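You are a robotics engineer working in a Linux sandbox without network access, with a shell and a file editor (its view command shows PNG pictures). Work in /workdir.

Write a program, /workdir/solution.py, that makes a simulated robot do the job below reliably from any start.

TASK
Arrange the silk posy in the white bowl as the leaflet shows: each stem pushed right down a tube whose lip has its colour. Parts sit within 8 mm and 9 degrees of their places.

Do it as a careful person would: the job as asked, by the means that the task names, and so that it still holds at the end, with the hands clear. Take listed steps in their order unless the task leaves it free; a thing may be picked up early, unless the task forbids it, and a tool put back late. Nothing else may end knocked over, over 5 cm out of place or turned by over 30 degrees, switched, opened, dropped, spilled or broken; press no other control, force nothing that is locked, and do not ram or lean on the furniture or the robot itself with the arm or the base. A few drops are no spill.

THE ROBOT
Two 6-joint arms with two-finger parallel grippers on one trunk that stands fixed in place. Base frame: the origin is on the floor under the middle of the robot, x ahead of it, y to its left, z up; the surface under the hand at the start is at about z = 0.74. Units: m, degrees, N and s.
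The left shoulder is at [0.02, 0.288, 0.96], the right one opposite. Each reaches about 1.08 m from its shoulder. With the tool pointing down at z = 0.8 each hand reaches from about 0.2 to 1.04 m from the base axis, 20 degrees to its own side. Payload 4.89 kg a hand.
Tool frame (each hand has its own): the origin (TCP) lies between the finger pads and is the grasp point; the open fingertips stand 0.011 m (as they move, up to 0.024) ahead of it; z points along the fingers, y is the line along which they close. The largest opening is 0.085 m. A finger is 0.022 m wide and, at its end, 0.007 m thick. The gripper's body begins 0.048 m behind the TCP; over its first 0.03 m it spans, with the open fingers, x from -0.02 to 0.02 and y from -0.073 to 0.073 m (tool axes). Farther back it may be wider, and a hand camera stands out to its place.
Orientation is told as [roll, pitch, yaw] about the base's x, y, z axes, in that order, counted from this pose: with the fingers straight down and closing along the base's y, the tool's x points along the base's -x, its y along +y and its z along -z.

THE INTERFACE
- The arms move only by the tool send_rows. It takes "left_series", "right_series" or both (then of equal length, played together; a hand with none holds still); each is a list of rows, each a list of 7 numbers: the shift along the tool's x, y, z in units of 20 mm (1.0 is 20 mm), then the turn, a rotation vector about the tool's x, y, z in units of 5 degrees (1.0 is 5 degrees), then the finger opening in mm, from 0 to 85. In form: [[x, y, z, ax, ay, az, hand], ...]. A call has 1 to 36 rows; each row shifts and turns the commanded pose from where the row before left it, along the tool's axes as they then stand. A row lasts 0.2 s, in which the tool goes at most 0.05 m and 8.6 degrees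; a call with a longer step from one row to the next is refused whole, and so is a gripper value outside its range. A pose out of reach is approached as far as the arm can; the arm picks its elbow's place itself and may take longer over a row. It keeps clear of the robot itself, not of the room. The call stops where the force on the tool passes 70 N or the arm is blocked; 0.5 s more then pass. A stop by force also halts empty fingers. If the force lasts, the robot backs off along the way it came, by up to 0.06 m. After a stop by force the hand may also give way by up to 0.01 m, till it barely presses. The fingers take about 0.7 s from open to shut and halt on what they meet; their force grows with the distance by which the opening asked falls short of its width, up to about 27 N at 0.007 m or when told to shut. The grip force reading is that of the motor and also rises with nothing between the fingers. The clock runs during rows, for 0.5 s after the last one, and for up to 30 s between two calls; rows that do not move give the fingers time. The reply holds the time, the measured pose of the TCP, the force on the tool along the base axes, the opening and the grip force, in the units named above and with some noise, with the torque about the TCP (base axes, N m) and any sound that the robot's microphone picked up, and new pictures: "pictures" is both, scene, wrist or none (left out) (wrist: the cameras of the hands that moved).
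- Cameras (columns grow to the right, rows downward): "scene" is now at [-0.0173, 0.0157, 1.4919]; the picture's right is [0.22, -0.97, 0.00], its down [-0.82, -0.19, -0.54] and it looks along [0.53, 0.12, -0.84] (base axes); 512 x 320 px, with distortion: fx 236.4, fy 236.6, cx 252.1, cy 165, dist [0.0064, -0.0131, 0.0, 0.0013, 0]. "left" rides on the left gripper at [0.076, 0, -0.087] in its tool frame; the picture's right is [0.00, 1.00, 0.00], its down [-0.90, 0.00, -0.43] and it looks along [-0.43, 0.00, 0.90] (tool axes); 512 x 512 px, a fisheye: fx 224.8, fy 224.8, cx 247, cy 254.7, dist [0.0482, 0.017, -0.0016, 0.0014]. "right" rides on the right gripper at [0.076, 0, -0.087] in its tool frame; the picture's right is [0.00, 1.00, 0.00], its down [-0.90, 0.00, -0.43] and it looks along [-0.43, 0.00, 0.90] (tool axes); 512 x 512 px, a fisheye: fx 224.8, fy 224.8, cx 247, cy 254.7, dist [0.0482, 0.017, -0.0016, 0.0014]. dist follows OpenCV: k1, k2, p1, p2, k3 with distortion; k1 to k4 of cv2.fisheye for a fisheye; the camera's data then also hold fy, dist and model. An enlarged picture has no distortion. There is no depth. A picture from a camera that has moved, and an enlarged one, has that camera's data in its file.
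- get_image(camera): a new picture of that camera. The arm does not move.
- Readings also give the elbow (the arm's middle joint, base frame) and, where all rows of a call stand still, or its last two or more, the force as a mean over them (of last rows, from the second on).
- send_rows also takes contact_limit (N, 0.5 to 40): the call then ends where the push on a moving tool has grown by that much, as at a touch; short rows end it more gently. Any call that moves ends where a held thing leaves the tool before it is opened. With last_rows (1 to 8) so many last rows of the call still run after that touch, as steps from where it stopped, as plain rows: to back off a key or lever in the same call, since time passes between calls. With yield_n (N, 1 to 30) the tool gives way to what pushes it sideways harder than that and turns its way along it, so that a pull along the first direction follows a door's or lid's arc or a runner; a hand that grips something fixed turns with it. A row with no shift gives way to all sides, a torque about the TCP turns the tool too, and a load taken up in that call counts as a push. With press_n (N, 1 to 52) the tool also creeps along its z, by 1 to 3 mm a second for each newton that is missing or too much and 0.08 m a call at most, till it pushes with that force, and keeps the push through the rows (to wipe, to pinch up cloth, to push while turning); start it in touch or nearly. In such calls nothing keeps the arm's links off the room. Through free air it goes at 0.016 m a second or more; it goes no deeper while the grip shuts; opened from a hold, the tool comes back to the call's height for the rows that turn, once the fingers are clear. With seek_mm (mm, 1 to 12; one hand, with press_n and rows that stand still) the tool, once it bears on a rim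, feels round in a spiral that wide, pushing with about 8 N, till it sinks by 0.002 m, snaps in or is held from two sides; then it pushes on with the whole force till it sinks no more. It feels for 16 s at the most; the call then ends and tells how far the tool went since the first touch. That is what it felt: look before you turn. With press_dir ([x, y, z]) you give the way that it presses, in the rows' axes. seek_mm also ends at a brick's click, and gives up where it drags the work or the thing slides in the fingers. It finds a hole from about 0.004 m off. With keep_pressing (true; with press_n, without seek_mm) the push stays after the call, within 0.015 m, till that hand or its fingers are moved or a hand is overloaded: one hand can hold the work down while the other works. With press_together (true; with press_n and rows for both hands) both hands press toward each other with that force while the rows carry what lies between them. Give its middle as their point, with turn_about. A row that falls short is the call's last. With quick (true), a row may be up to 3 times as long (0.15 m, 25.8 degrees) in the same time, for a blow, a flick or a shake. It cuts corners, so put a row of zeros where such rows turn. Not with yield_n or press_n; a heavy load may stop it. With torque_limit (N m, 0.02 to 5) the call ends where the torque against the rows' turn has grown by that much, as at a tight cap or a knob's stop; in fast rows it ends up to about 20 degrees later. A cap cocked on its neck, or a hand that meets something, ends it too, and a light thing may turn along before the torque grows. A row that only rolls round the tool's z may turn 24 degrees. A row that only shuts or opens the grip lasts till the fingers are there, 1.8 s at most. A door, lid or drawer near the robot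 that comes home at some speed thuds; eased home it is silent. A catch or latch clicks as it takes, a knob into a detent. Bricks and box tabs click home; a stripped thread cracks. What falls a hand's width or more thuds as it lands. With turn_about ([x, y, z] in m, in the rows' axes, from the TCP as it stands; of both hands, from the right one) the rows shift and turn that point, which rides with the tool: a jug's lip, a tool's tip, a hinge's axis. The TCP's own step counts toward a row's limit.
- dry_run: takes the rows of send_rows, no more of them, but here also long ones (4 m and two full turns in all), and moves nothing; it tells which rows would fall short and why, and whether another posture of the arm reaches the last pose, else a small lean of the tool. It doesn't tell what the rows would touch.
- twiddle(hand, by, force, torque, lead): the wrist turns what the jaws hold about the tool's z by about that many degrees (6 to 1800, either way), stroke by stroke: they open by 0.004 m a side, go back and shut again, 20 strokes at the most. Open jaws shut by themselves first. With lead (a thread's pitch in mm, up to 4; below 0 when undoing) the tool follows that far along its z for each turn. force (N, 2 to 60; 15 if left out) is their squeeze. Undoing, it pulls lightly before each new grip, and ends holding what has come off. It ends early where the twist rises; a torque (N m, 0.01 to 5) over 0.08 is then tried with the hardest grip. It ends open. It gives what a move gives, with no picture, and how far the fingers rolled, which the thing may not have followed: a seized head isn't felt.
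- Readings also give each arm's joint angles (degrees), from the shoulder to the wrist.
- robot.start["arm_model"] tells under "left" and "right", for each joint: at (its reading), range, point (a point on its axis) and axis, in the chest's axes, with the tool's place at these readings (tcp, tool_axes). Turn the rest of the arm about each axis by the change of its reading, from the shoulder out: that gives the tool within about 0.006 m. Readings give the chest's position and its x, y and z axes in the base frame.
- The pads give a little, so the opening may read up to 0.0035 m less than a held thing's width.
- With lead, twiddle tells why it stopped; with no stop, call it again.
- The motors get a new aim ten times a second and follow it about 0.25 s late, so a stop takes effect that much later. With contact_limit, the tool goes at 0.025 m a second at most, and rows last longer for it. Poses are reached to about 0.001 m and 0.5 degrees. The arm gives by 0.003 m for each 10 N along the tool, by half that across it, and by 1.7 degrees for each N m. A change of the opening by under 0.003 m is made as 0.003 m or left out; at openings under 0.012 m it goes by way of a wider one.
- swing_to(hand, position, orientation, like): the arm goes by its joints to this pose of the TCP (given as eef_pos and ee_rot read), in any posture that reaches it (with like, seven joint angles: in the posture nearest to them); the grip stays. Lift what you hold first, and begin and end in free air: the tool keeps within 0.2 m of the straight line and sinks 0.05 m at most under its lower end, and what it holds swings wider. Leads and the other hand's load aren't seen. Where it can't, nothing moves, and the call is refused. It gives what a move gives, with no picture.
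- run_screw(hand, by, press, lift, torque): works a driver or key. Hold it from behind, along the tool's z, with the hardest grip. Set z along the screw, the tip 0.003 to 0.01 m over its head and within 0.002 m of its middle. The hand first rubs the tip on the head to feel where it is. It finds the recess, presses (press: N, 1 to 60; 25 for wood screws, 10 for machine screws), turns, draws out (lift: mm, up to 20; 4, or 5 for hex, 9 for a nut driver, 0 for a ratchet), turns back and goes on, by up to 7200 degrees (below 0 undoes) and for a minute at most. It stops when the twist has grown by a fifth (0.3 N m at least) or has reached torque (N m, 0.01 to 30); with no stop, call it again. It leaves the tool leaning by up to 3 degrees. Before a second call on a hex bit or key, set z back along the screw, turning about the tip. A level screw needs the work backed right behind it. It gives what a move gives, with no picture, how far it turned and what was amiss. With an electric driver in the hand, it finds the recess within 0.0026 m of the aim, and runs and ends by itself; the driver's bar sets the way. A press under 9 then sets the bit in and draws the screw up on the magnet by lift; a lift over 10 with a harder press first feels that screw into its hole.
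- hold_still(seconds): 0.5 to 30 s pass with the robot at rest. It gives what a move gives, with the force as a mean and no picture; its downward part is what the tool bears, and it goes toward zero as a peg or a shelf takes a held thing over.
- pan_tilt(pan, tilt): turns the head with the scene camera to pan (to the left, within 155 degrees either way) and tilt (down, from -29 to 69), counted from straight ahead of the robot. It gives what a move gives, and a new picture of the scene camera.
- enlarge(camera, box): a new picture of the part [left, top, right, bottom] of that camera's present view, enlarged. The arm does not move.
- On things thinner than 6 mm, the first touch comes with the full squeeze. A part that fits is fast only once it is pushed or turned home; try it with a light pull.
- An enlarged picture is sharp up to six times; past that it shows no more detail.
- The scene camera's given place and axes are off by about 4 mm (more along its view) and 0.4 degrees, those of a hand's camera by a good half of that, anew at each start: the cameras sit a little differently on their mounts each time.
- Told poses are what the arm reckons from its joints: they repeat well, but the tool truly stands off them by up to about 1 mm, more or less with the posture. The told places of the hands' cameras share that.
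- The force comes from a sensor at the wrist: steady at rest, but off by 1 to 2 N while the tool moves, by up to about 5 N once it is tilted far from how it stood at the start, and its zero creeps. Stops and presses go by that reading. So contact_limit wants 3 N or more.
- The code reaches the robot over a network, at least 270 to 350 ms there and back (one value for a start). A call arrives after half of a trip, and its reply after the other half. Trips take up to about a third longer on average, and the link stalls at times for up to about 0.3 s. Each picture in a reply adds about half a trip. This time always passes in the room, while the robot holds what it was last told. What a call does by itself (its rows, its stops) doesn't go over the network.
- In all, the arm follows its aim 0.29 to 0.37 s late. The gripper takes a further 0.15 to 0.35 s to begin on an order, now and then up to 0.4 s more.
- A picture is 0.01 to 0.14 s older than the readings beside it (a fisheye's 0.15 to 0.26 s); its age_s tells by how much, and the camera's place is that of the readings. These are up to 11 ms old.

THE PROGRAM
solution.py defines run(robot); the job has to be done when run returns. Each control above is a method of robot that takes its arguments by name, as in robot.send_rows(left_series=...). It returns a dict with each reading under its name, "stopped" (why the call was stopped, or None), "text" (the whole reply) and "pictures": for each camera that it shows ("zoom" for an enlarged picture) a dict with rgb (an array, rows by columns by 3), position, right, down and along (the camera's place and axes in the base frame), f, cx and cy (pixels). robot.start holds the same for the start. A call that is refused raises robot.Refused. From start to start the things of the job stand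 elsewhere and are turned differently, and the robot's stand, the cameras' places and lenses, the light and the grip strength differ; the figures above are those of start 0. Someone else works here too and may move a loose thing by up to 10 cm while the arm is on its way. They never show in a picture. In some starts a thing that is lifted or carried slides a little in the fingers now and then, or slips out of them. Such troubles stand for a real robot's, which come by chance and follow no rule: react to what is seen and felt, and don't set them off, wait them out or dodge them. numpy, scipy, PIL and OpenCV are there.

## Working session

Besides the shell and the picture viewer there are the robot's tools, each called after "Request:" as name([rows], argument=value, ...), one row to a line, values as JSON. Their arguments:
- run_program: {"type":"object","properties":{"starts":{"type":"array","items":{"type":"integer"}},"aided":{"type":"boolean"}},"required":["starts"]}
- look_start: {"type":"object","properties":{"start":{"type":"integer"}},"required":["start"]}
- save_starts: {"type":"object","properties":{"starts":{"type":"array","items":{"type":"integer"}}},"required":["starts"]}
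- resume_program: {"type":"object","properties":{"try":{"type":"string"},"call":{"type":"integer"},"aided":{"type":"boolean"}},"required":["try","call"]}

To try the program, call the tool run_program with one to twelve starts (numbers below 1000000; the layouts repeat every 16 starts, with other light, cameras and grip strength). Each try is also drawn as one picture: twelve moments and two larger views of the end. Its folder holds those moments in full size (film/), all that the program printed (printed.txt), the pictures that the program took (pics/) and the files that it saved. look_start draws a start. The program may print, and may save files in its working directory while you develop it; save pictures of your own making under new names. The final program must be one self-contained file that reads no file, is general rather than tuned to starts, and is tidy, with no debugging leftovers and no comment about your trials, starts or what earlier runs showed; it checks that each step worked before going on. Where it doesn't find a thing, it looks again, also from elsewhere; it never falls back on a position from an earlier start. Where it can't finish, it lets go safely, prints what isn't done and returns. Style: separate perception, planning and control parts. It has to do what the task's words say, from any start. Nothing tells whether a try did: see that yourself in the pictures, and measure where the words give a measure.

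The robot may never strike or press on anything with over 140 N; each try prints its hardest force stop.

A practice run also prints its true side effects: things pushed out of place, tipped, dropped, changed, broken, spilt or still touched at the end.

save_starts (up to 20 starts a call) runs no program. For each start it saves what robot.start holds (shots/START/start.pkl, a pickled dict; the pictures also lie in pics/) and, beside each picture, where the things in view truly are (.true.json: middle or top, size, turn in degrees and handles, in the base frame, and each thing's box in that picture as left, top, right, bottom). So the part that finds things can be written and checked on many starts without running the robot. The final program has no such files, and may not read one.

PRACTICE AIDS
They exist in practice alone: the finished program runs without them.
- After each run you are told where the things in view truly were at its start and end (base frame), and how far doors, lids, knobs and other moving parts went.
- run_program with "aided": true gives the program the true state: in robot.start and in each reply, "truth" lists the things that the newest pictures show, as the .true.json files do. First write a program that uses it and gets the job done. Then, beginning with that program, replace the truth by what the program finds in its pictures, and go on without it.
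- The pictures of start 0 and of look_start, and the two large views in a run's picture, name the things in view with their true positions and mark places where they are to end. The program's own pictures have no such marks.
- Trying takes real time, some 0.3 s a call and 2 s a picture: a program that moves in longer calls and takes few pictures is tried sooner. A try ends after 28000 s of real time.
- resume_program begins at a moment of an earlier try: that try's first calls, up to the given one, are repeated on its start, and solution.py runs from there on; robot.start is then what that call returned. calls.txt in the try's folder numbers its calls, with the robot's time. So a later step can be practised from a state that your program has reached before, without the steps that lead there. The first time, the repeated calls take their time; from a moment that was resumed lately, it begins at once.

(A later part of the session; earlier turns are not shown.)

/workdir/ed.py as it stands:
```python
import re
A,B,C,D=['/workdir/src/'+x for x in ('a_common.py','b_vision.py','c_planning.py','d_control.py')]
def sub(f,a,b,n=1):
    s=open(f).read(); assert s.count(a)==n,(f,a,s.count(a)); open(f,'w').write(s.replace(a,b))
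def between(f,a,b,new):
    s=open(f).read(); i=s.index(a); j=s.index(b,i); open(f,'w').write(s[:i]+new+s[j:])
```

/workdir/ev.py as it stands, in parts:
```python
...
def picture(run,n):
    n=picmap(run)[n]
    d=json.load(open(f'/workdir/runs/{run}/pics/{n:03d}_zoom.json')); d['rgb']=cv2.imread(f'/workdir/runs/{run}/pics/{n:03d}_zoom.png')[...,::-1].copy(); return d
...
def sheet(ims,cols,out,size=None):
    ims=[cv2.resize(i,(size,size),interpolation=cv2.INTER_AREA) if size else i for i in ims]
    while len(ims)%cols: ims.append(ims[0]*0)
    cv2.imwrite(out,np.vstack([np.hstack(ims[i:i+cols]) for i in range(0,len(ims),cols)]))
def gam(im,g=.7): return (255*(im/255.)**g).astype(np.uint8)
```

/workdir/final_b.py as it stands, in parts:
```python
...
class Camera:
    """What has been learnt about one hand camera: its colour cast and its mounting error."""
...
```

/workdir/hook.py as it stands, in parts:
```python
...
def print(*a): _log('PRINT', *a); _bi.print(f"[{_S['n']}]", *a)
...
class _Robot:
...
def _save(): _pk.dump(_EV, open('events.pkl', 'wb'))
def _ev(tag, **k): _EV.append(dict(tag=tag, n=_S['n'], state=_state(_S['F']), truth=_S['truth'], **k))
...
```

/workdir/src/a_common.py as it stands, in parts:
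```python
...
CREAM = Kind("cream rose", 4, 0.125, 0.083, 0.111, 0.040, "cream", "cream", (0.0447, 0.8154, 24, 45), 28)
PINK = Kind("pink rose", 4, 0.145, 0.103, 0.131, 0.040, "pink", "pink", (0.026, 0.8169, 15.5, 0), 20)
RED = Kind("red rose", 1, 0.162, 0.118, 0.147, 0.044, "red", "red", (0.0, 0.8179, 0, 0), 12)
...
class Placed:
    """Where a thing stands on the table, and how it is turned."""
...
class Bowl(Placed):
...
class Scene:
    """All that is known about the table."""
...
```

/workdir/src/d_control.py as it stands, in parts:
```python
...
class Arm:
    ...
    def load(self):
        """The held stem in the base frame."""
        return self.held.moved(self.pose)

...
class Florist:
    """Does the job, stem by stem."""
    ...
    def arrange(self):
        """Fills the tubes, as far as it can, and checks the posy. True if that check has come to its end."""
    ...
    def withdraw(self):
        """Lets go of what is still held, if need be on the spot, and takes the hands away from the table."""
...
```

```bash
cd /workdir; cat dbg.py; cat build.py; awk '{print $1,$2,$4}' runs/042_start57/calls.txt | awk '$2>200 && $2<420' | awk '{printf "%s:%s:%s ", $1,$2,substr($3,1,4)}'
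```

```text
def run(robot):
    import pickle, time
    s = robot.start
    old = pickle.load(open('/workdir/shots/7/start.pkl', 'rb'))
    for k in ('arm_model', 'pictures'): s[k] = s.get(k) or old[k]
    f = _S['F'] = Florist(_Robot(robot)); L, R = f.arms; L.asked = .004
    d = pickle.load(open('/workdir/data/scene55.pkl', 'rb'))
    sc = f.scene = Scene(Bowl(**d['bowl']), Placed(**d['leaflet']), [Placed(**b) for b in d['blocks']], [])
    sc.table = d['table']; sc.clutter = d['clutter']; sc.filled = set(range(16)); f.calibrated = True
    for a, c in zip(f.arms, d['cams']): a.camera = Camera(**c)
    f.park(L)
    with suppress(Trouble): f.review_posy()
    print(sorted(sc.filled))
    lift, push = plan_lift, plan_push
    def only_brushing(arm, stem, fixed, loose):
        under = length(stem.head - sc.bowl.centre) < .12
        return None if under and len(loose.radii) < 100 else lift(arm, stem, fixed, loose)
    globals()['plan_lift'] = only_brushing
    print(f.arrange(), len(sc.filled)); f.withdraw(); _ev('end'); _save()
import glob,sys
text=''.join(open(f).read() for f in sorted(glob.glob('/workdir/src/[a-d]_*.py')))
for extra in sys.argv[1:]: text+=open(extra).read()
open('/workdir/solution.py','w').write(text); compile(text,'s','exec'); print(len(text.splitlines()),'lines')
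116:201.2:send 117:202.6:send 118:204.0:hold 119:207.5:send 120:210.1:send 121:212.8:send 122:214.2:hold 123:216.6:send 124:217.2:dry_ 125:220.2:send 126:220.6:dry_ 127:223.4:send 128:224.7:hold 129:225.1:enla 130:225.6:enla 131:226.4:dry_ 132:229.2:send 133:229.8:dry_ 134:234.3:send 135:235.6:hold 136:235.9:enla 137:239.0:send 138:241.1:send 139:245.2:send 140:248.6:send 141:249.9:send 142:251.9:send 143:254.4:send 144:254.7:enla 145:257.8:dry_ 146:260.0:send 147:262.9:send 148:263.3:dry_ 149:265.7:send 150:266.1:enla 151:266.6:dry_ 152:269.3:send 153:269.7:enla 154:270.2:dry_ 155:272.6:send 156:272.9:enla 157:273.5:dry_ 158:275.6:send 159:277.0:send 160:278.3:hold 161:281.9:send 162:283.9:send 163:286.6:send 164:288.1:hold 165:290.5:send 166:291.0:dry_ 167:295.9:send 168:296.3:dry_ 169:301.5:send 170:302.9:send 171:304.2:hold 172:304.5:enla 173:305.2:enla 174:305.9:dry_ 175:311.0:send 176:311.6:dry_ 177:318.5:send 178:319.8:hold 179:320.2:enla 180:323.1:send 181:325.1:send 182:329.4:send 183:332.2:send 184:333.6:send 185:335.5:send 186:338.2:send 187:338.6:enla 188:341.2:dry_ 189:343.2:send 190:347.8:send 191:348.2:dry_ 192:350.9:send 193:351.3:enla 194:351.8:dry_ 195:354.5:send 196:354.9:enla 197:355.5:dry_ 198:357.5:send 199:357.8:enla 200:358.6:dry_ 201:362.3:send 202:363.7:send 203:365.1:hold 204:368.8:send 205:371.0:send 206:373.7:send 207:375.1:hold 208:377.4:send 209:378.2:dry_ 210:381.1:send 211:383.1:send 212:383.4:dry_ 213:388.7:send 214:390.1:hold 215:390.4:enla 216:390.9:enla 217:391.6:dry_ 218:397.0:send 219:397.6:dry_ 220:401.0:send 221:405.9:send 222:407.9:send 223:410.1:send 224:410.4:dry_ 225:413.9:send 226:414.3:enla 227:414.8:dry_ 228:417.0:send 229:417.4:enla 230:417.9:dry_ 
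```

```bash
cd /workdir; cat > dbg.py <<'E'


def run(robot):
    import pickle, time
    s = robot.start
    old = pickle.load(open('/workdir/shots/9/start.pkl', 'rb'))
    for k in ('arm_model',): s[k] = s.get(k) or old[k]
    s['pictures'] = old['pictures']
    f = _S['F'] = Florist(_Robot(robot)); L, R = f.arms
    d = pickle.load(open('/workdir/data/scene57.pkl', 'rb'))
    sc = f.scene = Scene(Bowl(**d['bowl']), Placed(**d['leaflet']), [Placed(**b) for b in d['blocks']], [])
    sc.table = d['table']; sc.clutter = d['clutter']; sc.filled = {0, 1, 3}; f.calibrated = True; sc.given_up = {CREAM, PINK, RED}
    for a, c in zip(f.arms, d['cams']): a.camera = Camera(**c)
    print(f.arrange(), len(sc.filled)); f.withdraw(); _ev('end'); _save()
E
python3 build.py hook.py dbg.py
```

```text
2044 lines
```

Request:
resume_program(try="042_start57", call=187)

```text
start 57: the program ran to its end; ended at 1005 s after 364 calls; force stops 0; side effects: none; picture: runs/043_start57/film.png
truly, at the start (base frame, m): posy bowl middle [0.566, 0.154, 0.779], turned -96.0 degrees; leaf sprig middle [0.529, 0.332, 0.751], turned -124.0 degrees; leaf sprig middle [0.624, -0.07, 0.75], turned -57.0 degrees; leaf sprig middle [0.414, 0.642, 0.75], turned 66.0 degrees; leaf sprig middle [0.384, -0.313, 0.75], turned 54.0 degrees; lavender stem middle [0.391, 0.394, 0.808], turned -90.0 degrees; lavender stem middle [0.392, -0.195, 0.808], turned 0.0 degrees; lavender stem middle [0.463, 0.544, 0.808], turned 90.0 degrees; lavender stem middle [0.462, -0.047, 0.808], turned 180.0 degrees; cream rose middle [0.368, 0.274, 0.751], turned -169.0 degrees; cream rose middle [0.413, 0.057, 0.752], turned 177.0 degrees; cream rose middle [0.552, 0.487, 0.777], turned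 116.0 degrees; cream rose middle [0.58, 0.024, 0.752], turned 93.0 degrees; pink rose middle [0.346, 0.354, 0.75], turned 91.0 degrees; pink rose middle [0.334, -0.024, 0.752], turned -155.0 degrees; pink rose middle [0.391, 0.169, 0.752], turned -106.0 degrees
truly, at the end (base frame, m): posy bowl middle [0.566, 0.154, 0.779], turned -96.0 degrees; leaf sprig middle [0.572, 0.235, 0.836], turned 161.0 degrees; leaf sprig middle [0.648, 0.148, 0.835], turned 53.0 degrees; leaf sprig middle [0.484, 0.16, 0.836], turned -121.0 degrees; leaf sprig middle [0.56, 0.072, 0.836], turned -24.0 degrees; lavender stem middle [0.508, 0.224, 0.834], turned -96.0 degrees; lavender stem middle [0.623, 0.084, 0.834], turned -172.0 degrees; lavender stem middle [0.636, 0.211, 0.834], turned -7.0 degrees; lavender stem middle [0.495, 0.096, 0.834], turned 49.0 degrees; cream rose middle [0.368, 0.274, 0.751], turned -169.0 degrees; cream rose middle [0.41, 0.057, 0.751], turned 177.0 degrees; cream rose middle [0.552, 0.487, 0.777], turned 116.0 degrees; cream rose middle [0.58, 0.027, 0.751], turned 93.0 degrees; pink rose middle [0.346, 0.354, 0.75], turned 91.0 degrees; pink rose middle [0.405, -0.299, 0.751], turned -120.0 degrees; pink rose middle [0.391, 0.169, 0.752], turned -106.0 degrees
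[99] Looking again: the left hand cannot bring the leaf sprig to a tube.
[362] True 8
```

```bash
cd /workdir; grep -E "GRIP|PUT|INSERT|PRINT|inserted|got|PUSH" runs/043_start57/dev.txt | cut -c1-170; python3 build.py; cp solution.py final_c.py; cp -r src src_v10; awk 'length>120' solution.py | wc -l; python3 -m pyflakes solution.py 2>&1 | head
```

```text
[  56  422.3] GRIP left pink rose [0.31  0.029 0.759] pl 80.6 sl 82.0 side -0.0 at [-0.6, -0.0, 15.9] score 0.77 gap 0.02 cost 1.5 tilt 1
[  58  427.9]   got True 0.0048
[  61  434.4] PUT DOWN left
[  84  486.5] GRIP left leaf sprig [0.444 0.629 0.757] pl 51.7 sl 64.0 side 0.0 at [-3.3, 0.0, 18.9] score 0.77 gap 0.02 cost 4.1 tilt 17
[  86  492.2]   got True 0.0048
[  99  518.6] INSERT left None
[  99  518.6] PRINT Looking again: the left hand cannot bring the leaf sprig to a tube.
[  99  518.6] PUT DOWN left
[ 155  606.4] GRIP right leaf sprig [0.351 0.11  0.758] pl 51.7 sl 64.0 side 0.0 at [-3.3, -0.0, 18.9] score 0.79 gap 0.02 cost 1.1 tilt 17
[ 157  612.1]   got True 0.0045
[ 170  636.5] INSERT right (2, 180)
[ 184  661.3]   inserted True 4 aside 0 gap 0.0189
[ 198  687.9] GRIP right lavender stem [ 0.391 -0.196  0.843] pl 93.4 sl 38.0 side 0.0 at [1.0, -0.0, 11.2] score 0.59 gap 0.035 cost 1.4 tilt 38
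[ 200  693.6]   got True 0.0159
[ 212  721.7] INSERT right (7, 180)
[ 226  748.7]   inserted True 5 aside 0 gap 0.0297
[ 239  770.4] GRIP right lavender stem [ 0.461 -0.048  0.843] pl 93.4 sl 38.0 side 0.0 at [1.0, 0.0, 11.2] score 0.57 gap 0.035 cost 1.4 tilt 38
[ 241  776.1]   got True 0.0159
[ 253  802.0] INSERT right (6, 220)
[ 265  825.1]   inserted True 6 aside 0 gap 0.0297
[ 280  852.8] GRIP left lavender stem [0.463 0.543 0.843] pl 93.4 sl 38.0 side 0.0 at [1.0, -0.0, 11.2] score 0.57 gap 0.035 cost 1.4 tilt 38
[ 282  858.5]   got True 0.0156
[ 294  882.4] INSERT left (4, 180)
[ 308  909.4]   inserted True 7 aside 0 gap 0.0291
[ 321  931.6] GRIP left lavender stem [0.391 0.393 0.843] pl 93.4 sl 38.0 side 0.0 at [1.0, -0.0, 11.2] score 0.54 gap 0.035 cost 1.4 tilt 38
[ 323  937.1]   got True 0.0156
[ 335  960.4] INSERT left (5, 180)
[ 347  983.1]   inserted True 8 aside 0 gap 0.0291
[ 362  998.9] PRINT True 8
1962 lines
0
python3.13: No module named pyflakes
```

Request:
run_program(starts=[64,65,66,67,68,69,70,71])

```text
start 64: the program ran to its end; ended at 2150 s after 1119 calls; force stops 0; side effects: none; picture: runs/044_start64/film.png
truly, at the start (base frame, m): posy bowl middle [0.503, 0.174, 0.779], turned -90.0 degrees; leaf sprig middle [0.344, 0.222, 0.75], turned 133.0 degrees; leaf sprig middle [0.577, -0.219, 0.775], turned -174.0 degrees; leaf sprig middle [0.35, 0.568, 0.75], turned 140.0 degrees; leaf sprig middle [0.557, -0.27, 0.75], turned 66.0 degrees; lavender stem middle [0.391, 0.394, 0.808], turned -90.0 degrees; lavender stem middle [0.419, -0.201, 0.808], turned -12.0 degrees; lavender stem middle [0.463, 0.544, 0.808], turned 90.0 degrees; lavender stem middle [0.519, -0.071, 0.808], turned 168.0 degrees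; cream rose middle [0.592, 0.315, 0.752], turned 35.0 degrees; cream rose middle [0.553, 0.035, 0.752], turned 71.0 degrees; cream rose middle [0.317, 0.518, 0.748], turned 43.0 degrees; cream rose middle [0.6, -0.154, 0.769], turned 144.0 degrees; pink rose middle [0.53, 0.662, 0.751], turned -92.0 degrees; pink rose middle [0.373, 0.067, 0.752], turned -159.0 degrees; pink rose middle [0.615, 0.42, 0.751], turned 55.0 degrees
truly, at the end (base frame, m): posy bowl middle [0.503, 0.175, 0.779], turned -90.0 degrees; leaf sprig middle [0.501, 0.256, 0.836], turned 174.0 degrees; leaf sprig middle [0.421, 0.177, 0.836], turned 113.0 degrees; leaf sprig middle [0.506, 0.093, 0.836], turned -20.0 degrees; leaf sprig middle [0.585, 0.177, 0.836], turned 65.0 degrees; lavender stem middle [0.439, 0.238, 0.834], turned 159.0 degrees; lavender stem middle [0.439, 0.11, 0.834], turned 120.0 degrees; lavender stem middle [0.567, 0.239, 0.834], turned 1.0 degrees; lavender stem middle [0.568, 0.111, 0.834], turned 91.0 degrees; cream rose middle [0.545, 0.133, 0.844], turned -17.0 degrees; cream rose middle [0.461, 0.133, 0.844], turned -146.0 degrees; cream rose middle [0.461, 0.217, 0.844], turned 129.0 degrees; cream rose middle [0.545, 0.217, 0.844], turned -40.0 degrees; pink rose middle [0.504, 0.135, 0.856], turned -170.0 degrees; pink rose middle [0.463, 0.175, 0.856], turned 44.0 degrees; pink rose middle [0.543, 0.174, 0.856], turned -54.0 degrees
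Looking again: the cream rose has slipped out of the left hand.
Looking again: the left hand has not got the pink rose.
The posy is arranged.

start 65: the program ran to its end; ended at 2142 s after 1140 calls; force stops 0; side effects: none; picture: runs/044_start65/film.png
truly, at the start (base frame, m): posy bowl middle [0.518, 0.148, 0.779], turned -88.0 degrees; leaf sprig middle [0.336, 0.267, 0.75], turned 122.0 degrees; leaf sprig middle [0.352, 0.105, 0.75], turned -74.0 degrees; leaf sprig middle [0.345, 0.437, 0.75], turned -174.0 degrees; leaf sprig middle [0.394, -0.268, 0.75], turned 20.0 degrees; lavender stem middle [0.391, 0.394, 0.808], turned -90.0 degrees; lavender stem middle [0.436, -0.178, 0.808], turned 2.0 degrees; lavender stem middle [0.463, 0.544, 0.808], turned 90.0 degrees; lavender stem middle [0.501, -0.028, 0.808], turned -178.0 degrees; cream rose middle [0.552, 0.289, 0.752], turned 117.0 degrees; cream rose middle [0.364, 0.021, 0.751], turned -6.0 degrees; cream rose middle [0.339, 0.568, 0.75], turned -61.0 degrees; cream rose middle [0.319, -0.153, 0.752], turned -17.0 degrees; pink rose middle [0.695, 0.473, 0.752], turned 163.0 degrees; pink rose middle [0.549, 0.015, 0.751], turned 77.0 degrees; pink rose middle [0.376, 0.635, 0.752], turned 120.0 degrees
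truly, at the end (base frame, m): posy bowl middle [0.518, 0.148, 0.779], turned -87.0 degrees; leaf sprig middle [0.6, 0.154, 0.836], turned 71.0 degrees; leaf sprig middle [0.512, 0.23, 0.836], turned 160.0 degrees; leaf sprig middle [0.437, 0.142, 0.836], turned -109.0 degrees; leaf sprig middle [0.525, 0.066, 0.836], turned -18.0 degrees; lavender stem middle [0.579, 0.216, 0.834], turned -73.0 degrees; lavender stem middle [0.457, 0.081, 0.834], turned 124.0 degrees; lavender stem middle [0.451, 0.209, 0.834], turned 93.0 degrees; lavender stem middle [0.585, 0.087, 0.834], turned 116.0 degrees; cream rose middle [0.478, 0.104, 0.844], turned -43.0 degrees; cream rose middle [0.475, 0.189, 0.844], turned -8.0 degrees; cream rose middle [0.562, 0.107, 0.844], turned -50.0 degrees; cream rose middle [0.558, 0.193, 0.844], turned -124.0 degrees; pink rose middle [0.558, 0.15, 0.856], turned -41.0 degrees; pink rose middle [0.516, 0.188, 0.856], turned -171.0 degrees; pink rose middle [0.519, 0.108, 0.856], turned -4.0 degrees
Looking again: the left hand has not got the pink rose.
Looking again: the left hand has not reached its goal.
The posy is arranged.

start 66: the program ran to its end; ended at 2265 s after 1109 calls; force stops 0; side effects: none; picture: runs/044_start66/film.png
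truly, at the start (base frame, m): posy bowl middle [0.553, 0.174, 0.779], turned -90.0 degrees; leaf sprig middle [0.695, 0.235, 0.75], turned 84.0 degrees; leaf sprig middle [0.697, -0.119, 0.75], turned 137.0 degrees; leaf sprig middle [0.482, 0.646, 0.75], turned 59.0 degrees; leaf sprig middle [0.404, -0.31, 0.75], turned 21.0 degrees; lavender stem middle [0.441, 0.394, 0.808], turned -90.0 degrees; lavender stem middle [0.442, -0.195, 0.808], turned 0.0 degrees; lavender stem middle [0.513, 0.544, 0.808], turned 90.0 degrees; lavender stem middle [0.512, -0.047, 0.808], turned 180.0 degrees; cream rose middle [0.695, 0.401, 0.751], turned -84.0 degrees; cream rose middle [0.623, -0.041, 0.751], turned 11.0 degrees; cream rose middle [0.402, 0.166, 0.751], turned -165.0 degrees; cream rose middle [0.698, 0.075, 0.751], turned 9.0 degrees; pink rose middle [0.585, 0.304, 0.751], turned -65.0 degrees; pink rose middle [0.416, -0.023, 0.752], turned 140.0 degrees; pink rose middle [0.469, 0.31, 0.751], turned -75.0 degrees
truly, at the end (base frame, m): posy bowl middle [0.554, 0.173, 0.779], turned -89.0 degrees; leaf sprig middle [0.55, 0.256, 0.835], turned 146.0 degrees; leaf sprig middle [0.558, 0.09, 0.835], turned -30.0 degrees; leaf sprig middle [0.636, 0.177, 0.835], turned 60.0 degrees; leaf sprig middle [0.471, 0.169, 0.835], turned -120.0 degrees; lavender stem middle [0.617, 0.238, 0.834], turned -131.0 degrees; lavender stem middle [0.619, 0.11, 0.834], turned -165.0 degrees; lavender stem middle [0.488, 0.236, 0.834], turned 161.0 degrees; lavender stem middle [0.49, 0.108, 0.834], turned 36.0 degrees; cream rose middle [0.597, 0.132, 0.844], turned -36.0 degrees; cream rose middle [0.511, 0.215, 0.844], turned -50.0 degrees; cream rose middle [0.512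, 0.13, 0.844], turned -38.0 degrees; cream rose middle [0.595, 0.216, 0.844], turned -126.0 degrees; pink rose middle [0.514, 0.173, 0.856], turned 163.0 degrees; pink rose middle [0.555, 0.133, 0.856], turned 145.0 degrees; pink rose middle [0.593, 0.173, 0.856], turned -138.0 degrees
Looking again: the right hand cannot bring the pink rose to a tube.
The posy is arranged.

start 67: the program ran to its end; ended at 1846 s after 936 calls; force stops 0; side effects: none; picture: runs/044_start67/film.png
truly, at the start (base frame, m): posy bowl middle [0.579, 0.108, 0.779], turned 114.0 degrees; leaf sprig middle [0.651, 0.299, 0.75], turned -89.0 degrees; leaf sprig middle [0.409, 0.248, 0.75], turned -151.0 degrees; leaf sprig middle [0.612, 0.397, 0.75], turned -173.0 degrees; leaf sprig middle [0.317, -0.2, 0.747], turned 49.0 degrees; lavender stem middle [0.391, 0.344, 0.808], turned -90.0 degrees; lavender stem middle [0.392, -0.245, 0.808], turned 0.0 degrees; lavender stem middle [0.463, 0.494, 0.808], turned 90.0 degrees; lavender stem middle [0.462, -0.097, 0.808], turned 180.0 degrees; cream rose middle [0.469, 0.264, 0.752], turned -7.0 degrees; cream rose middle [0.656, -0.124, 0.752], turned -137.0 degrees; cream rose middle [0.396, 0.602, 0.751], turned 144.0 degrees; cream rose middle [0.43, -0.342, 0.752], turned 75.0 degrees; pink rose middle [0.439, 0.237, 0.759], turned 112.0 degrees; pink rose middle [0.397, 0.098, 0.752], turned -28.0 degrees; pink rose middle [0.632, 0.554, 0.751], turned -139.0 degrees
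truly, at the end (base frame, m): posy bowl middle [0.579, 0.107, 0.779], turned 114.0 degrees; leaf sprig middle [0.615, 0.034, 0.836], turned 3.0 degrees; leaf sprig middle [0.653, 0.143, 0.835], turned 83.0 degrees; leaf sprig middle [0.505, 0.072, 0.836], turned -92.0 degrees; leaf sprig middle [0.544, 0.183, 0.835], turned 121.0 degrees; lavender stem middle [0.494, 0.141, 0.834], turned -31.0 degrees; lavender stem middle [0.547, 0.022, 0.834], turned 127.0 degrees; lavender stem middle [0.611, 0.192, 0.834], turned 79.0 degrees; lavender stem middle [0.663, 0.075, 0.834], turned 135.0 degrees; cream rose middle [0.523, 0.129, 0.844], turned -170.0 degrees; cream rose middle [0.6, 0.163, 0.844], turned -103.0 degrees; cream rose middle [0.558, 0.052, 0.844], turned -110.0 degrees; cream rose middle [0.635, 0.086, 0.844], turned 157.0 degrees; pink rose middle [0.543, 0.092, 0.856], turned -122.0 degrees; pink rose middle [0.562, 0.143, 0.856], turned -58.0 degrees; pink rose middle [0.595, 0.071, 0.856], turned -118.0 degrees
The posy is arranged.

start 68: the program ran to its end; ended at 1923 s after 1054 calls; force stops 0; side effects: none; picture: runs/044_start68/film.png
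truly, at the start (base frame, m): posy bowl middle [0.596, 0.117, 0.779], turned -132.0 degrees; leaf sprig middle [0.376, 0.441, 0.75], turned -11.0 degrees; leaf sprig middle [0.517, -0.327, 0.75], turned 73.0 degrees; leaf sprig middle [0.382, 0.332, 0.75], turned -13.0 degrees; leaf sprig middle [0.381, 0.071, 0.75], turned 77.0 degrees; lavender stem middle [0.441, 0.344, 0.808], turned -90.0 degrees; lavender stem middle [0.442, -0.245, 0.808], turned 0.0 degrees; lavender stem middle [0.513, 0.494, 0.808], turned 90.0 degrees; lavender stem middle [0.512, -0.097, 0.808], turned 180.0 degrees; cream rose middle [0.398, 0.173, 0.751], turned 82.0 degrees; cream rose middle [0.423, -0.012, 0.751], turned 2.0 degrees; cream rose middle [0.629, 0.301, 0.752], turned 88.0 degrees; cream rose middle [0.392, -0.285, 0.752], turned -178.0 degrees; pink rose middle [0.624, 0.542, 0.751], turned 33.0 degrees; pink rose middle [0.372, -0.103, 0.752], turned 1.0 degrees; pink rose middle [0.532, 0.592, 0.752], turned -128.0 degrees
truly, at the end (base frame, m): posy bowl middle [0.597, 0.117, 0.779], turned -131.0 degrees; leaf sprig middle [0.533, 0.17, 0.835], turned -163.0 degrees; leaf sprig middle [0.649, 0.181, 0.836], turned 113.0 degrees; leaf sprig middle [0.544, 0.054, 0.836], turned -68.0 degrees; leaf sprig middle [0.657, 0.061, 0.836], turned -107.0 degrees; lavender stem middle [0.687, 0.124, 0.834], turned 135.0 degrees; lavender stem middle [0.59, 0.208, 0.834], turned -27.0 degrees; lavender stem middle [0.506, 0.111, 0.834], turned -152.0 degrees; lavender stem middle [0.602, 0.027, 0.834], turned 76.0 degrees; cream rose middle [0.593, 0.177, 0.844], turned 114.0 degrees; cream rose middle [0.656, 0.122, 0.844], turned -158.0 degrees; cream rose middle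 [0.6, 0.058, 0.844], turned -95.0 degrees; cream rose middle [0.537, 0.114, 0.844], turned -93.0 degrees; pink rose middle [0.627, 0.091, 0.856], turned 4.0 degrees; pink rose middle [0.566, 0.143, 0.856], turned -81.0 degrees; pink rose middle [0.623, 0.147, 0.856], turned 116.0 degrees
Looking again: the cream rose does not go into its tube.
The posy is arranged.

start 69: the program ran to its end; ended at 2240 s after 1158 calls; force stops 0; side effects: none; picture: runs/044_start69/film.png
truly, at the start (base frame, m): posy bowl middle [0.553, 0.174, 0.779], turned -90.0 degrees; leaf sprig middle [0.417, 0.241, 0.75], turned -21.0 degrees; leaf sprig middle [0.387, -0.023, 0.748], turned 81.0 degrees; leaf sprig middle [0.508, 0.319, 0.752], turned 71.0 degrees; leaf sprig middle [0.65, 0.028, 0.75], turned -9.0 degrees; lavender stem middle [0.441, 0.394, 0.808], turned -90.0 degrees; lavender stem middle [0.442, -0.195, 0.808], turned 0.0 degrees; lavender stem middle [0.513, 0.544, 0.808], turned 90.0 degrees; lavender stem middle [0.512, -0.047, 0.808], turned 180.0 degrees; cream rose middle [0.627, 0.337, 0.751], turned 9.0 degrees; cream rose middle [0.703, 0.009, 0.751], turned 2.0 degrees; cream rose middle [0.665, 0.458, 0.751], turned -35.0 degrees; cream rose middle [0.384, -0.182, 0.752], turned -16.0 degrees; pink rose middle [0.42, 0.339, 0.752], turned -144.0 degrees; pink rose middle [0.454, 0.042, 0.751], turned -92.0 degrees; pink rose middle [0.53, 0.667, 0.751], turned 141.0 degrees
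truly, at the end (base frame, m): posy bowl middle [0.553, 0.174, 0.779], turned -90.0 degrees; leaf sprig middle [0.555, 0.092, 0.836], turned -22.0 degrees; leaf sprig middle [0.636, 0.175, 0.835], turned 44.0 degrees; leaf sprig middle [0.55, 0.256, 0.836], turned 165.0 degrees; leaf sprig middle [0.471, 0.172, 0.836], turned -107.0 degrees; lavender stem middle [0.617, 0.239, 0.834], turned -125.0 degrees; lavender stem middle [0.617, 0.11, 0.834], turned -166.0 degrees; lavender stem middle [0.489, 0.238, 0.834], turned 161.0 degrees; lavender stem middle [0.489, 0.11, 0.834], turned 46.0 degrees; cream rose middle [0.595, 0.132, 0.844], turned -4.0 degrees; cream rose middle [0.595, 0.216, 0.844], turned 166.0 degrees; cream rose middle [0.511, 0.132, 0.844], turned 133.0 degrees; cream rose middle [0.511, 0.217, 0.844], turned -47.0 degrees; pink rose middle [0.553, 0.135, 0.856], turned -93.0 degrees; pink rose middle [0.513, 0.175, 0.856], turned -17.0 degrees; pink rose middle [0.592, 0.174, 0.856], turned 44.0 degrees
The posy is arranged.

start 70: the program ran to its end; ended at 2158 s after 1173 calls; force stops 1, the hardest at 70 N; side effects: none; picture: runs/044_start70/film.png
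truly, at the start (base frame, m): posy bowl middle [0.536, 0.135, 0.779], turned 12.0 degrees; leaf sprig middle [0.325, 0.593, 0.748], turned -77.0 degrees; leaf sprig middle [0.392, -0.027, 0.801], turned 57.0 degrees; leaf sprig middle [0.636, 0.503, 0.75], turned -152.0 degrees; leaf sprig middle [0.479, -0.316, 0.75], turned -13.0 degrees; lavender stem middle [0.391, 0.394, 0.808], turned -90.0 degrees; lavender stem middle [0.392, -0.195, 0.808], turned 0.0 degrees; lavender stem middle [0.463, 0.544, 0.808], turned 90.0 degrees; lavender stem middle [0.462, -0.047, 0.808], turned 180.0 degrees; cream rose middle [0.441, 0.623, 0.752], turned -40.0 degrees; cream rose middle [0.569, -0.193, 0.752], turned 2.0 degrees; cream rose middle [0.557, 0.456, 0.774], turned -42.0 degrees; cream rose middle [0.317, 0.067, 0.747], turned 88.0 degrees; pink rose middle [0.542, 0.303, 0.751], turned -6.0 degrees; pink rose middle [0.374, -0.256, 0.752], turned 69.0 degrees; pink rose middle [0.713, 0.41, 0.751], turned 52.0 degrees
truly, at the end (base frame, m): posy bowl middle [0.535, 0.135, 0.779], turned 11.0 degrees; leaf sprig middle [0.615, 0.153, 0.835], turned 70.0 degrees; leaf sprig middle [0.457, 0.12, 0.838], turned 1.0 degrees; leaf sprig middle [0.516, 0.215, 0.835], turned 160.0 degrees; leaf sprig middle [0.553, 0.054, 0.836], turned -15.0 degrees; lavender stem middle [0.61, 0.084, 0.834], turned 101.0 degrees; lavender stem middle [0.459, 0.185, 0.834], turned 25.0 degrees; lavender stem middle [0.585, 0.21, 0.834], turned 11.0 degrees; lavender stem middle [0.483, 0.06, 0.834], turned 46.0 degrees; cream rose middle [0.584, 0.101, 0.844], turned -37.0 degrees; cream rose middle [0.485, 0.168, 0.844], turned -117.0 degrees; cream rose middle [0.501, 0.085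, 0.844], turned 15.0 degrees; cream rose middle [0.568, 0.184, 0.844], turned -94.0 degrees; pink rose middle [0.495, 0.128, 0.856], turned 137.0 degrees; pink rose middle [0.526, 0.174, 0.856], turned -163.0 degrees; pink rose middle [0.542, 0.096, 0.856], turned -36.0 degrees
Looking again: the cream rose has slipped out of the left hand.
Looking again: the cream rose does not go into its tube.
The posy is arranged.

start 71: the program ran to its end; ended at 2095 s after 1029 calls; force stops 0; side effects: none; picture: runs/044_start71/film.png
truly, at the start (base frame, m): posy bowl middle [0.57, 0.149, 0.779], turned -81.0 degrees; leaf sprig middle [0.711, 0.554, 0.752], turned -164.0 degrees; leaf sprig middle [0.375, -0.263, 0.75], turned -126.0 degrees; leaf sprig middle [0.393, 0.285, 0.75], turned 64.0 degrees; leaf sprig middle [0.45, -0.318, 0.75], turned 154.0 degrees; lavender stem middle [0.391, 0.394, 0.808], turned -90.0 degrees; lavender stem middle [0.42, -0.237, 0.808], turned 5.0 degrees; lavender stem middle [0.463, 0.544, 0.808], turned 90.0 degrees; lavender stem middle [0.476, -0.084, 0.808], turned -177.0 degrees; cream rose middle [0.456, 0.317, 0.751], turned 97.0 degrees; cream rose middle [0.511, -0.075, 0.78], turned -25.0 degrees; cream rose middle [0.328, 0.541, 0.751], turned -3.0 degrees; cream rose middle [0.389, 0.088, 0.752], turned 116.0 degrees; pink rose middle [0.498, 0.231, 0.751], turned 160.0 degrees; pink rose middle [0.323, -0.023, 0.751], turned -2.0 degrees; pink rose middle [0.626, 0.289, 0.752], turned -80.0 degrees
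truly, at the end (base frame, m): posy bowl middle [0.57, 0.149, 0.779], turned -80.0 degrees; leaf sprig middle [0.65, 0.165, 0.836], turned 83.0 degrees; leaf sprig middle [0.489, 0.132, 0.836], turned -99.0 degrees; leaf sprig middle [0.553, 0.229, 0.835], turned 159.0 degrees; leaf sprig middle [0.581, 0.067, 0.836], turned -149.0 degrees; lavender stem middle [0.495, 0.201, 0.834], turned -82.0 degrees; lavender stem middle [0.621, 0.223, 0.834], turned -66.0 degrees; lavender stem middle [0.644, 0.097, 0.834], turned -80.0 degrees; lavender stem middle [0.517, 0.075, 0.834], turned 45.0 degrees; cream rose middle [0.618, 0.114, 0.844], turned -44.0 degrees; cream rose middle [0.521, 0.183, 0.844], turned -155.0 degrees; cream rose middle [0.535, 0.1, 0.844], turned -84.0 degrees; cream rose middle [0.604, 0.197, 0.844], turned -134.0 degrees; pink rose middle [0.576, 0.109, 0.856], turned 146.0 degrees; pink rose middle [0.562, 0.188, 0.856], turned -26.0 degrees; pink rose middle [0.53, 0.142, 0.856], turned 92.0 degrees
The posy is arranged.
```

```bash
cd /workdir; export OMP_NUM_THREADS=1; python3 verify.py 044; grep -v "s send_rows$\|s enlarge$\|s dry_run$\|s hold_still$" runs/044_start70/calls.txt | head -40; grep -v "s send_rows$\|s enlarge$\|s dry_run$\|s hold_still$" runs/044_start65/calls.txt | head -30
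```

```text
044_start64 | [0.502 0.173] | pin 8.2,-1.0 r18 | pin 5.0,-0.0 r18 | pin 6.5,-0.4 r18 | pin 6.6,+1.5 r18 | red 6.4,+8.6 r22
044_start65 | [0.518 0.151] | pin 8.0,+0.2 r17 | pin 5.9,-0.4 r18 | pin 5.5,+0.6 r18 | pin 7.8,-0.2 r18 | red 5.4,+10.1 r22
044_start66 | [0.556 0.168] | pin 6.5,-1.6 r17 | pin 8.5,-1.3 r18 | pin 5.6,+0.7 r18 | pin 3.8,-0.6 r17 | red 4.7,+7.7 r21
044_start67 | [0.576 0.105] | pin 9.1,-0.5 r18 | pin 5.7,+2.4 r18 | pin 4.2,-0.8 r18 | pin 5.6,+1.2 r18 | red 5.5,+14.0 r22
044_start68 | [0.598 0.117] | pin 4.5,-0.1 r18 | pin 6.5,-0.9 r18 | pin 9.2,+0.0 r18 | pin 7.8,+0.5 r18 | red 4.5,+11.0 r22
044_start69 | [0.551 0.175] | pin 5.7,-0.1 r17 | pin 2.7,+0.6 r17 | pin 3.8,-0.5 r17 | pin 6.3,-1.0 r17 | red 5.6,+10.4 r22
044_start70 | [0.538 0.132] | pin 7.8,-2.2 r17 | pin 5.8,+0.3 r17 | pin 6.6,-1.5 r17 | pin 4.8,+0.1 r18 | red 5.3,+7.9 r21
044_start71 | [0.573 0.149] | pin 6.1,-0.4 r17 | pin 7.2,-0.8 r18 | pin 5.8,-1.1 r18 | pin 5.4,-1.4 r18 | red 6.4,+8.3 r21
```

View /tmp/ends.png

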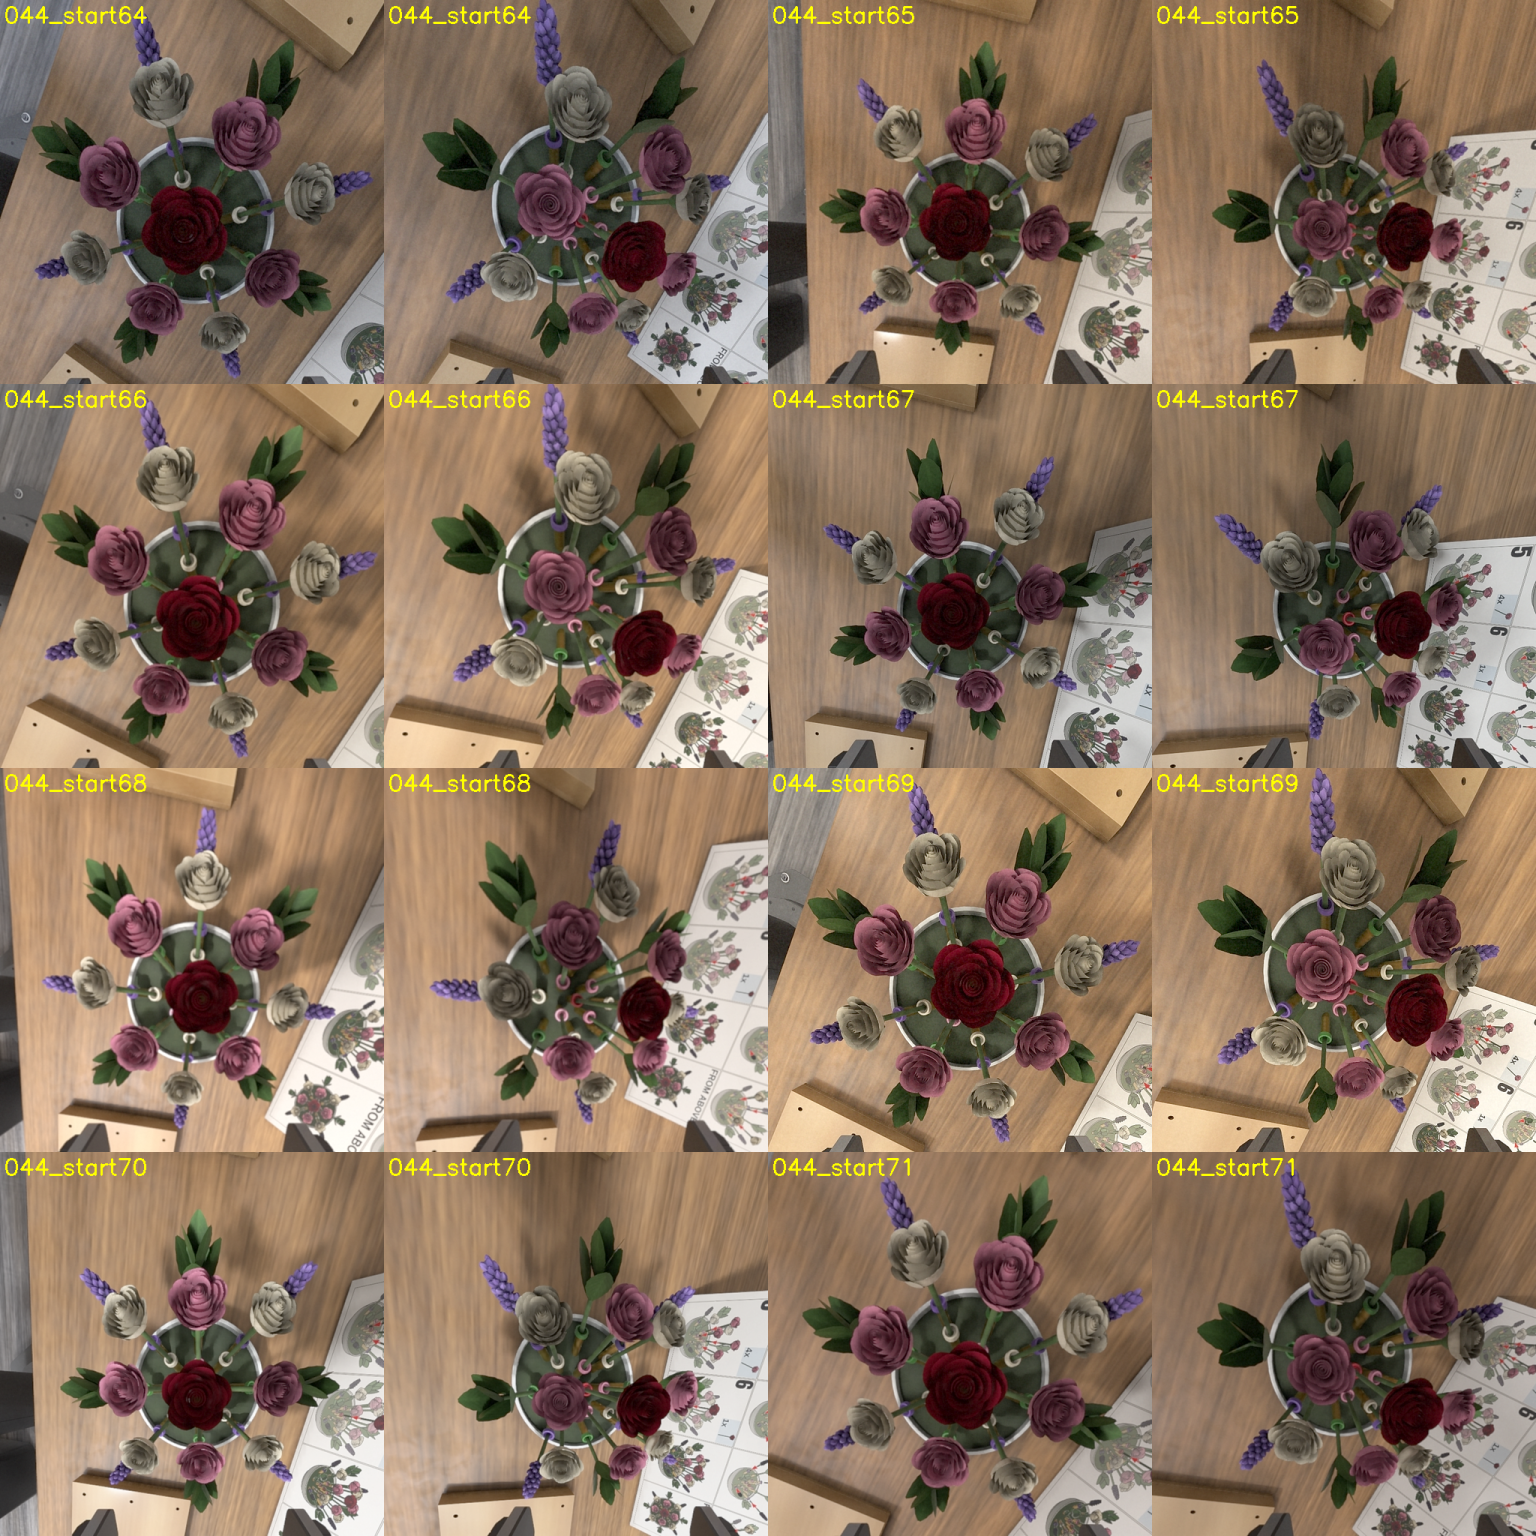

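```bash
cd /workdir; cat verify.py; tail -n 75 runs/044_start67/calls.txt | awk '{printf "%s:%s:%s ", $1,$2,substr($4,1,4)}'
```

```text
"""Offline check of a finished try: measures the heads of the red and the pink roses in its last pictures."""
from ev import *
import os
def pics(run):
    ns=sorted(int(f.split('_')[0]) for f in os.listdir(f'runs/{run}/pics') if f.endswith('zoom.png')); 
    def get(n):
        d=json.load(open(f'runs/{run}/pics/{n:03d}_zoom.json')); d['rgb']=cv2.imread(f'runs/{run}/pics/{n:03d}_zoom.png')[...,::-1].copy(); return d
    return [get(n) for n in ns[:12]],[get(n) for n in ns[-5:]]
def check(run):
    first,last=pics(run); cams=[Camera(cast=colour_cast(first[:6])),Camera(cast=colour_cast(first[6:]))]
    b=search_bowl([View(p,cams[i//6]) for i,p in enumerate(first)])
    best=None
    for cam in cams:
        V=[View(p,cam) for p in last]; B0=Bowl(0,0,0)
        H={k.colour:np.array([B0.seated(i).head for i,t in enumerate(TUBES) if t[0] is k]) for k in KINDS[1:]}
        ball=np.vstack([np.eye(3),-np.eye(3)])
        sc=lambda P:sum(evidence(V,c,placed_points(P,(h[:,None]+ball*(.005 if c=='purple' else .014)).reshape(-1,3))).mean(1) for c,h in H.items())
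        p,s=maximise(sc,[b.x,b.y,b.yaw],[.01,.01,8],12)
        if best is None or s>best[0]: best=s,Bowl(*p),V
    s,b,V=best; out=[]
    for i in range(12,17):
        st=b.seated(i); k=st.kind; others=[b.seated(j).head for j in range(8,17) if j!=i]; ring=heading(np.arange(0,360,15))
        R=[]
        for v in V:
            pl=frame(st.head-v.place,v.axes[:,0]); r=ring@pl.T; pts=st.head+r*(k.width/2+.004)
            vis=np.ones(len(r),bool)
            for o in others: vis&=length(np.cross(o-v.place,unit(pts-v.place)))>.027
            R.append((v,r[vis]))
        def f(D): return np.nanmean(np.hstack([v.sample(k.colour,st.head+D[:,None,:3]+r*(D[:,None,3:]-dd))-v.sample(k.colour,st.head+D[:,None,:3]+r*(D[:,None,3:]+dd)) for v,r in R if len(r) for dd in (.002,.004,.006)]),1)
        d,q=maximise(f,[0,0,0,k.width/2],[.005]*3+[.002],16); rad,d=d[3],d[:3]; out.append(f"{k.name[:3]} {length(np.cross(d,st.axis))*1000:.1f},{d@st.axis*1000:+.1f} r{rad*1000:.0f}")
    print(run,np.round([b.x,b.y],3),*out,sep=' | ')
    return last
if __name__=='__main__':
    ims=[]
    for run in sorted(os.path.basename(f) for a in sys.argv[1:] for f in glob.glob(f'runs/{a}*')):
        L=check(run)
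        for p in (L[0],L[1]): im=gam(p['rgb'][...,::-1]).copy(); cv2.putText(im,run,(5,30),0,1,(0,255,255),2); ims.append(im)
    sheet(ims,4,'/tmp/ends.png',384)
862:1708.7:send 863:1709.1:enla 864:1710.7:dry_ 865:1717.2:send 866:1717.8:dry_ 867:1720.6:send 868:1721.0:enla 869:1721.6:dry_ 870:1724.9:send 871:1725.3:enla 872:1725.9:dry_ 873:1728.1:send 874:1728.5:enla 875:1729.2:dry_ 876:1731.9:send 877:1733.4:send 878:1734.8:hold 879:1738.5:send 880:1740.8:send 881:1743.6:send 882:1745.0:hold 883:1747.5:send 884:1748.2:dry_ 885:1752.8:send 886:1753.2:dry_ 887:1758.7:send 888:1760.2:hold 889:1760.5:enla 890:1761.1:enla 891:1762.1:dry_ 892:1764.3:send 893:1765.8:send 894:1769.4:send 895:1772.3:send 896:1774.3:send 897:1776.7:send 898:1779.3:send 899:1780.8:hold 900:1781.2:enla 901:1781.8:enla 902:1782.5:dry_ 903:1786.8:send 904:1788.0:dry_ 905:1790.6:send 906:1793.1:send 907:1795.1:send 908:1796.5:hold 909:1797.0:enla 910:1800.1:send 911:1802.2:send 912:1806.4:send 913:1810.0:send 914:1811.4:send 915:1813.5:send 916:1816.2:send 917:1816.6:enla 918:1817.2:dry_ 919:1821.7:send 920:1822.1:dry_ 921:1826.6:send 922:1827.0:enla 923:1827.7:dry_ 924:1829.7:send 925:1830.1:enla 926:1830.8:dry_ 927:1833.3:send 928:1833.7:enla 929:1834.3:dry_ 930:1836.7:send 931:1837.1:enla 932:1837.8:dry_ 933:1840.0:send 934:1840.5:enla 935:1841.3:dry_ 936:1845.3:send 
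```

```bash
cd /workdir; export OMP_NUM_THREADS=1; cat > t49.py <<'E'
from ev import *
run='044_start67'
ims=[gam(picture(run,n)['rgb'][...,::-1],.6) for n in (889,890,900,901,909,917)]
sheet(ims,3,'/tmp/red.png',512)
E
python3 t49.py
```

```text
(no output)
```

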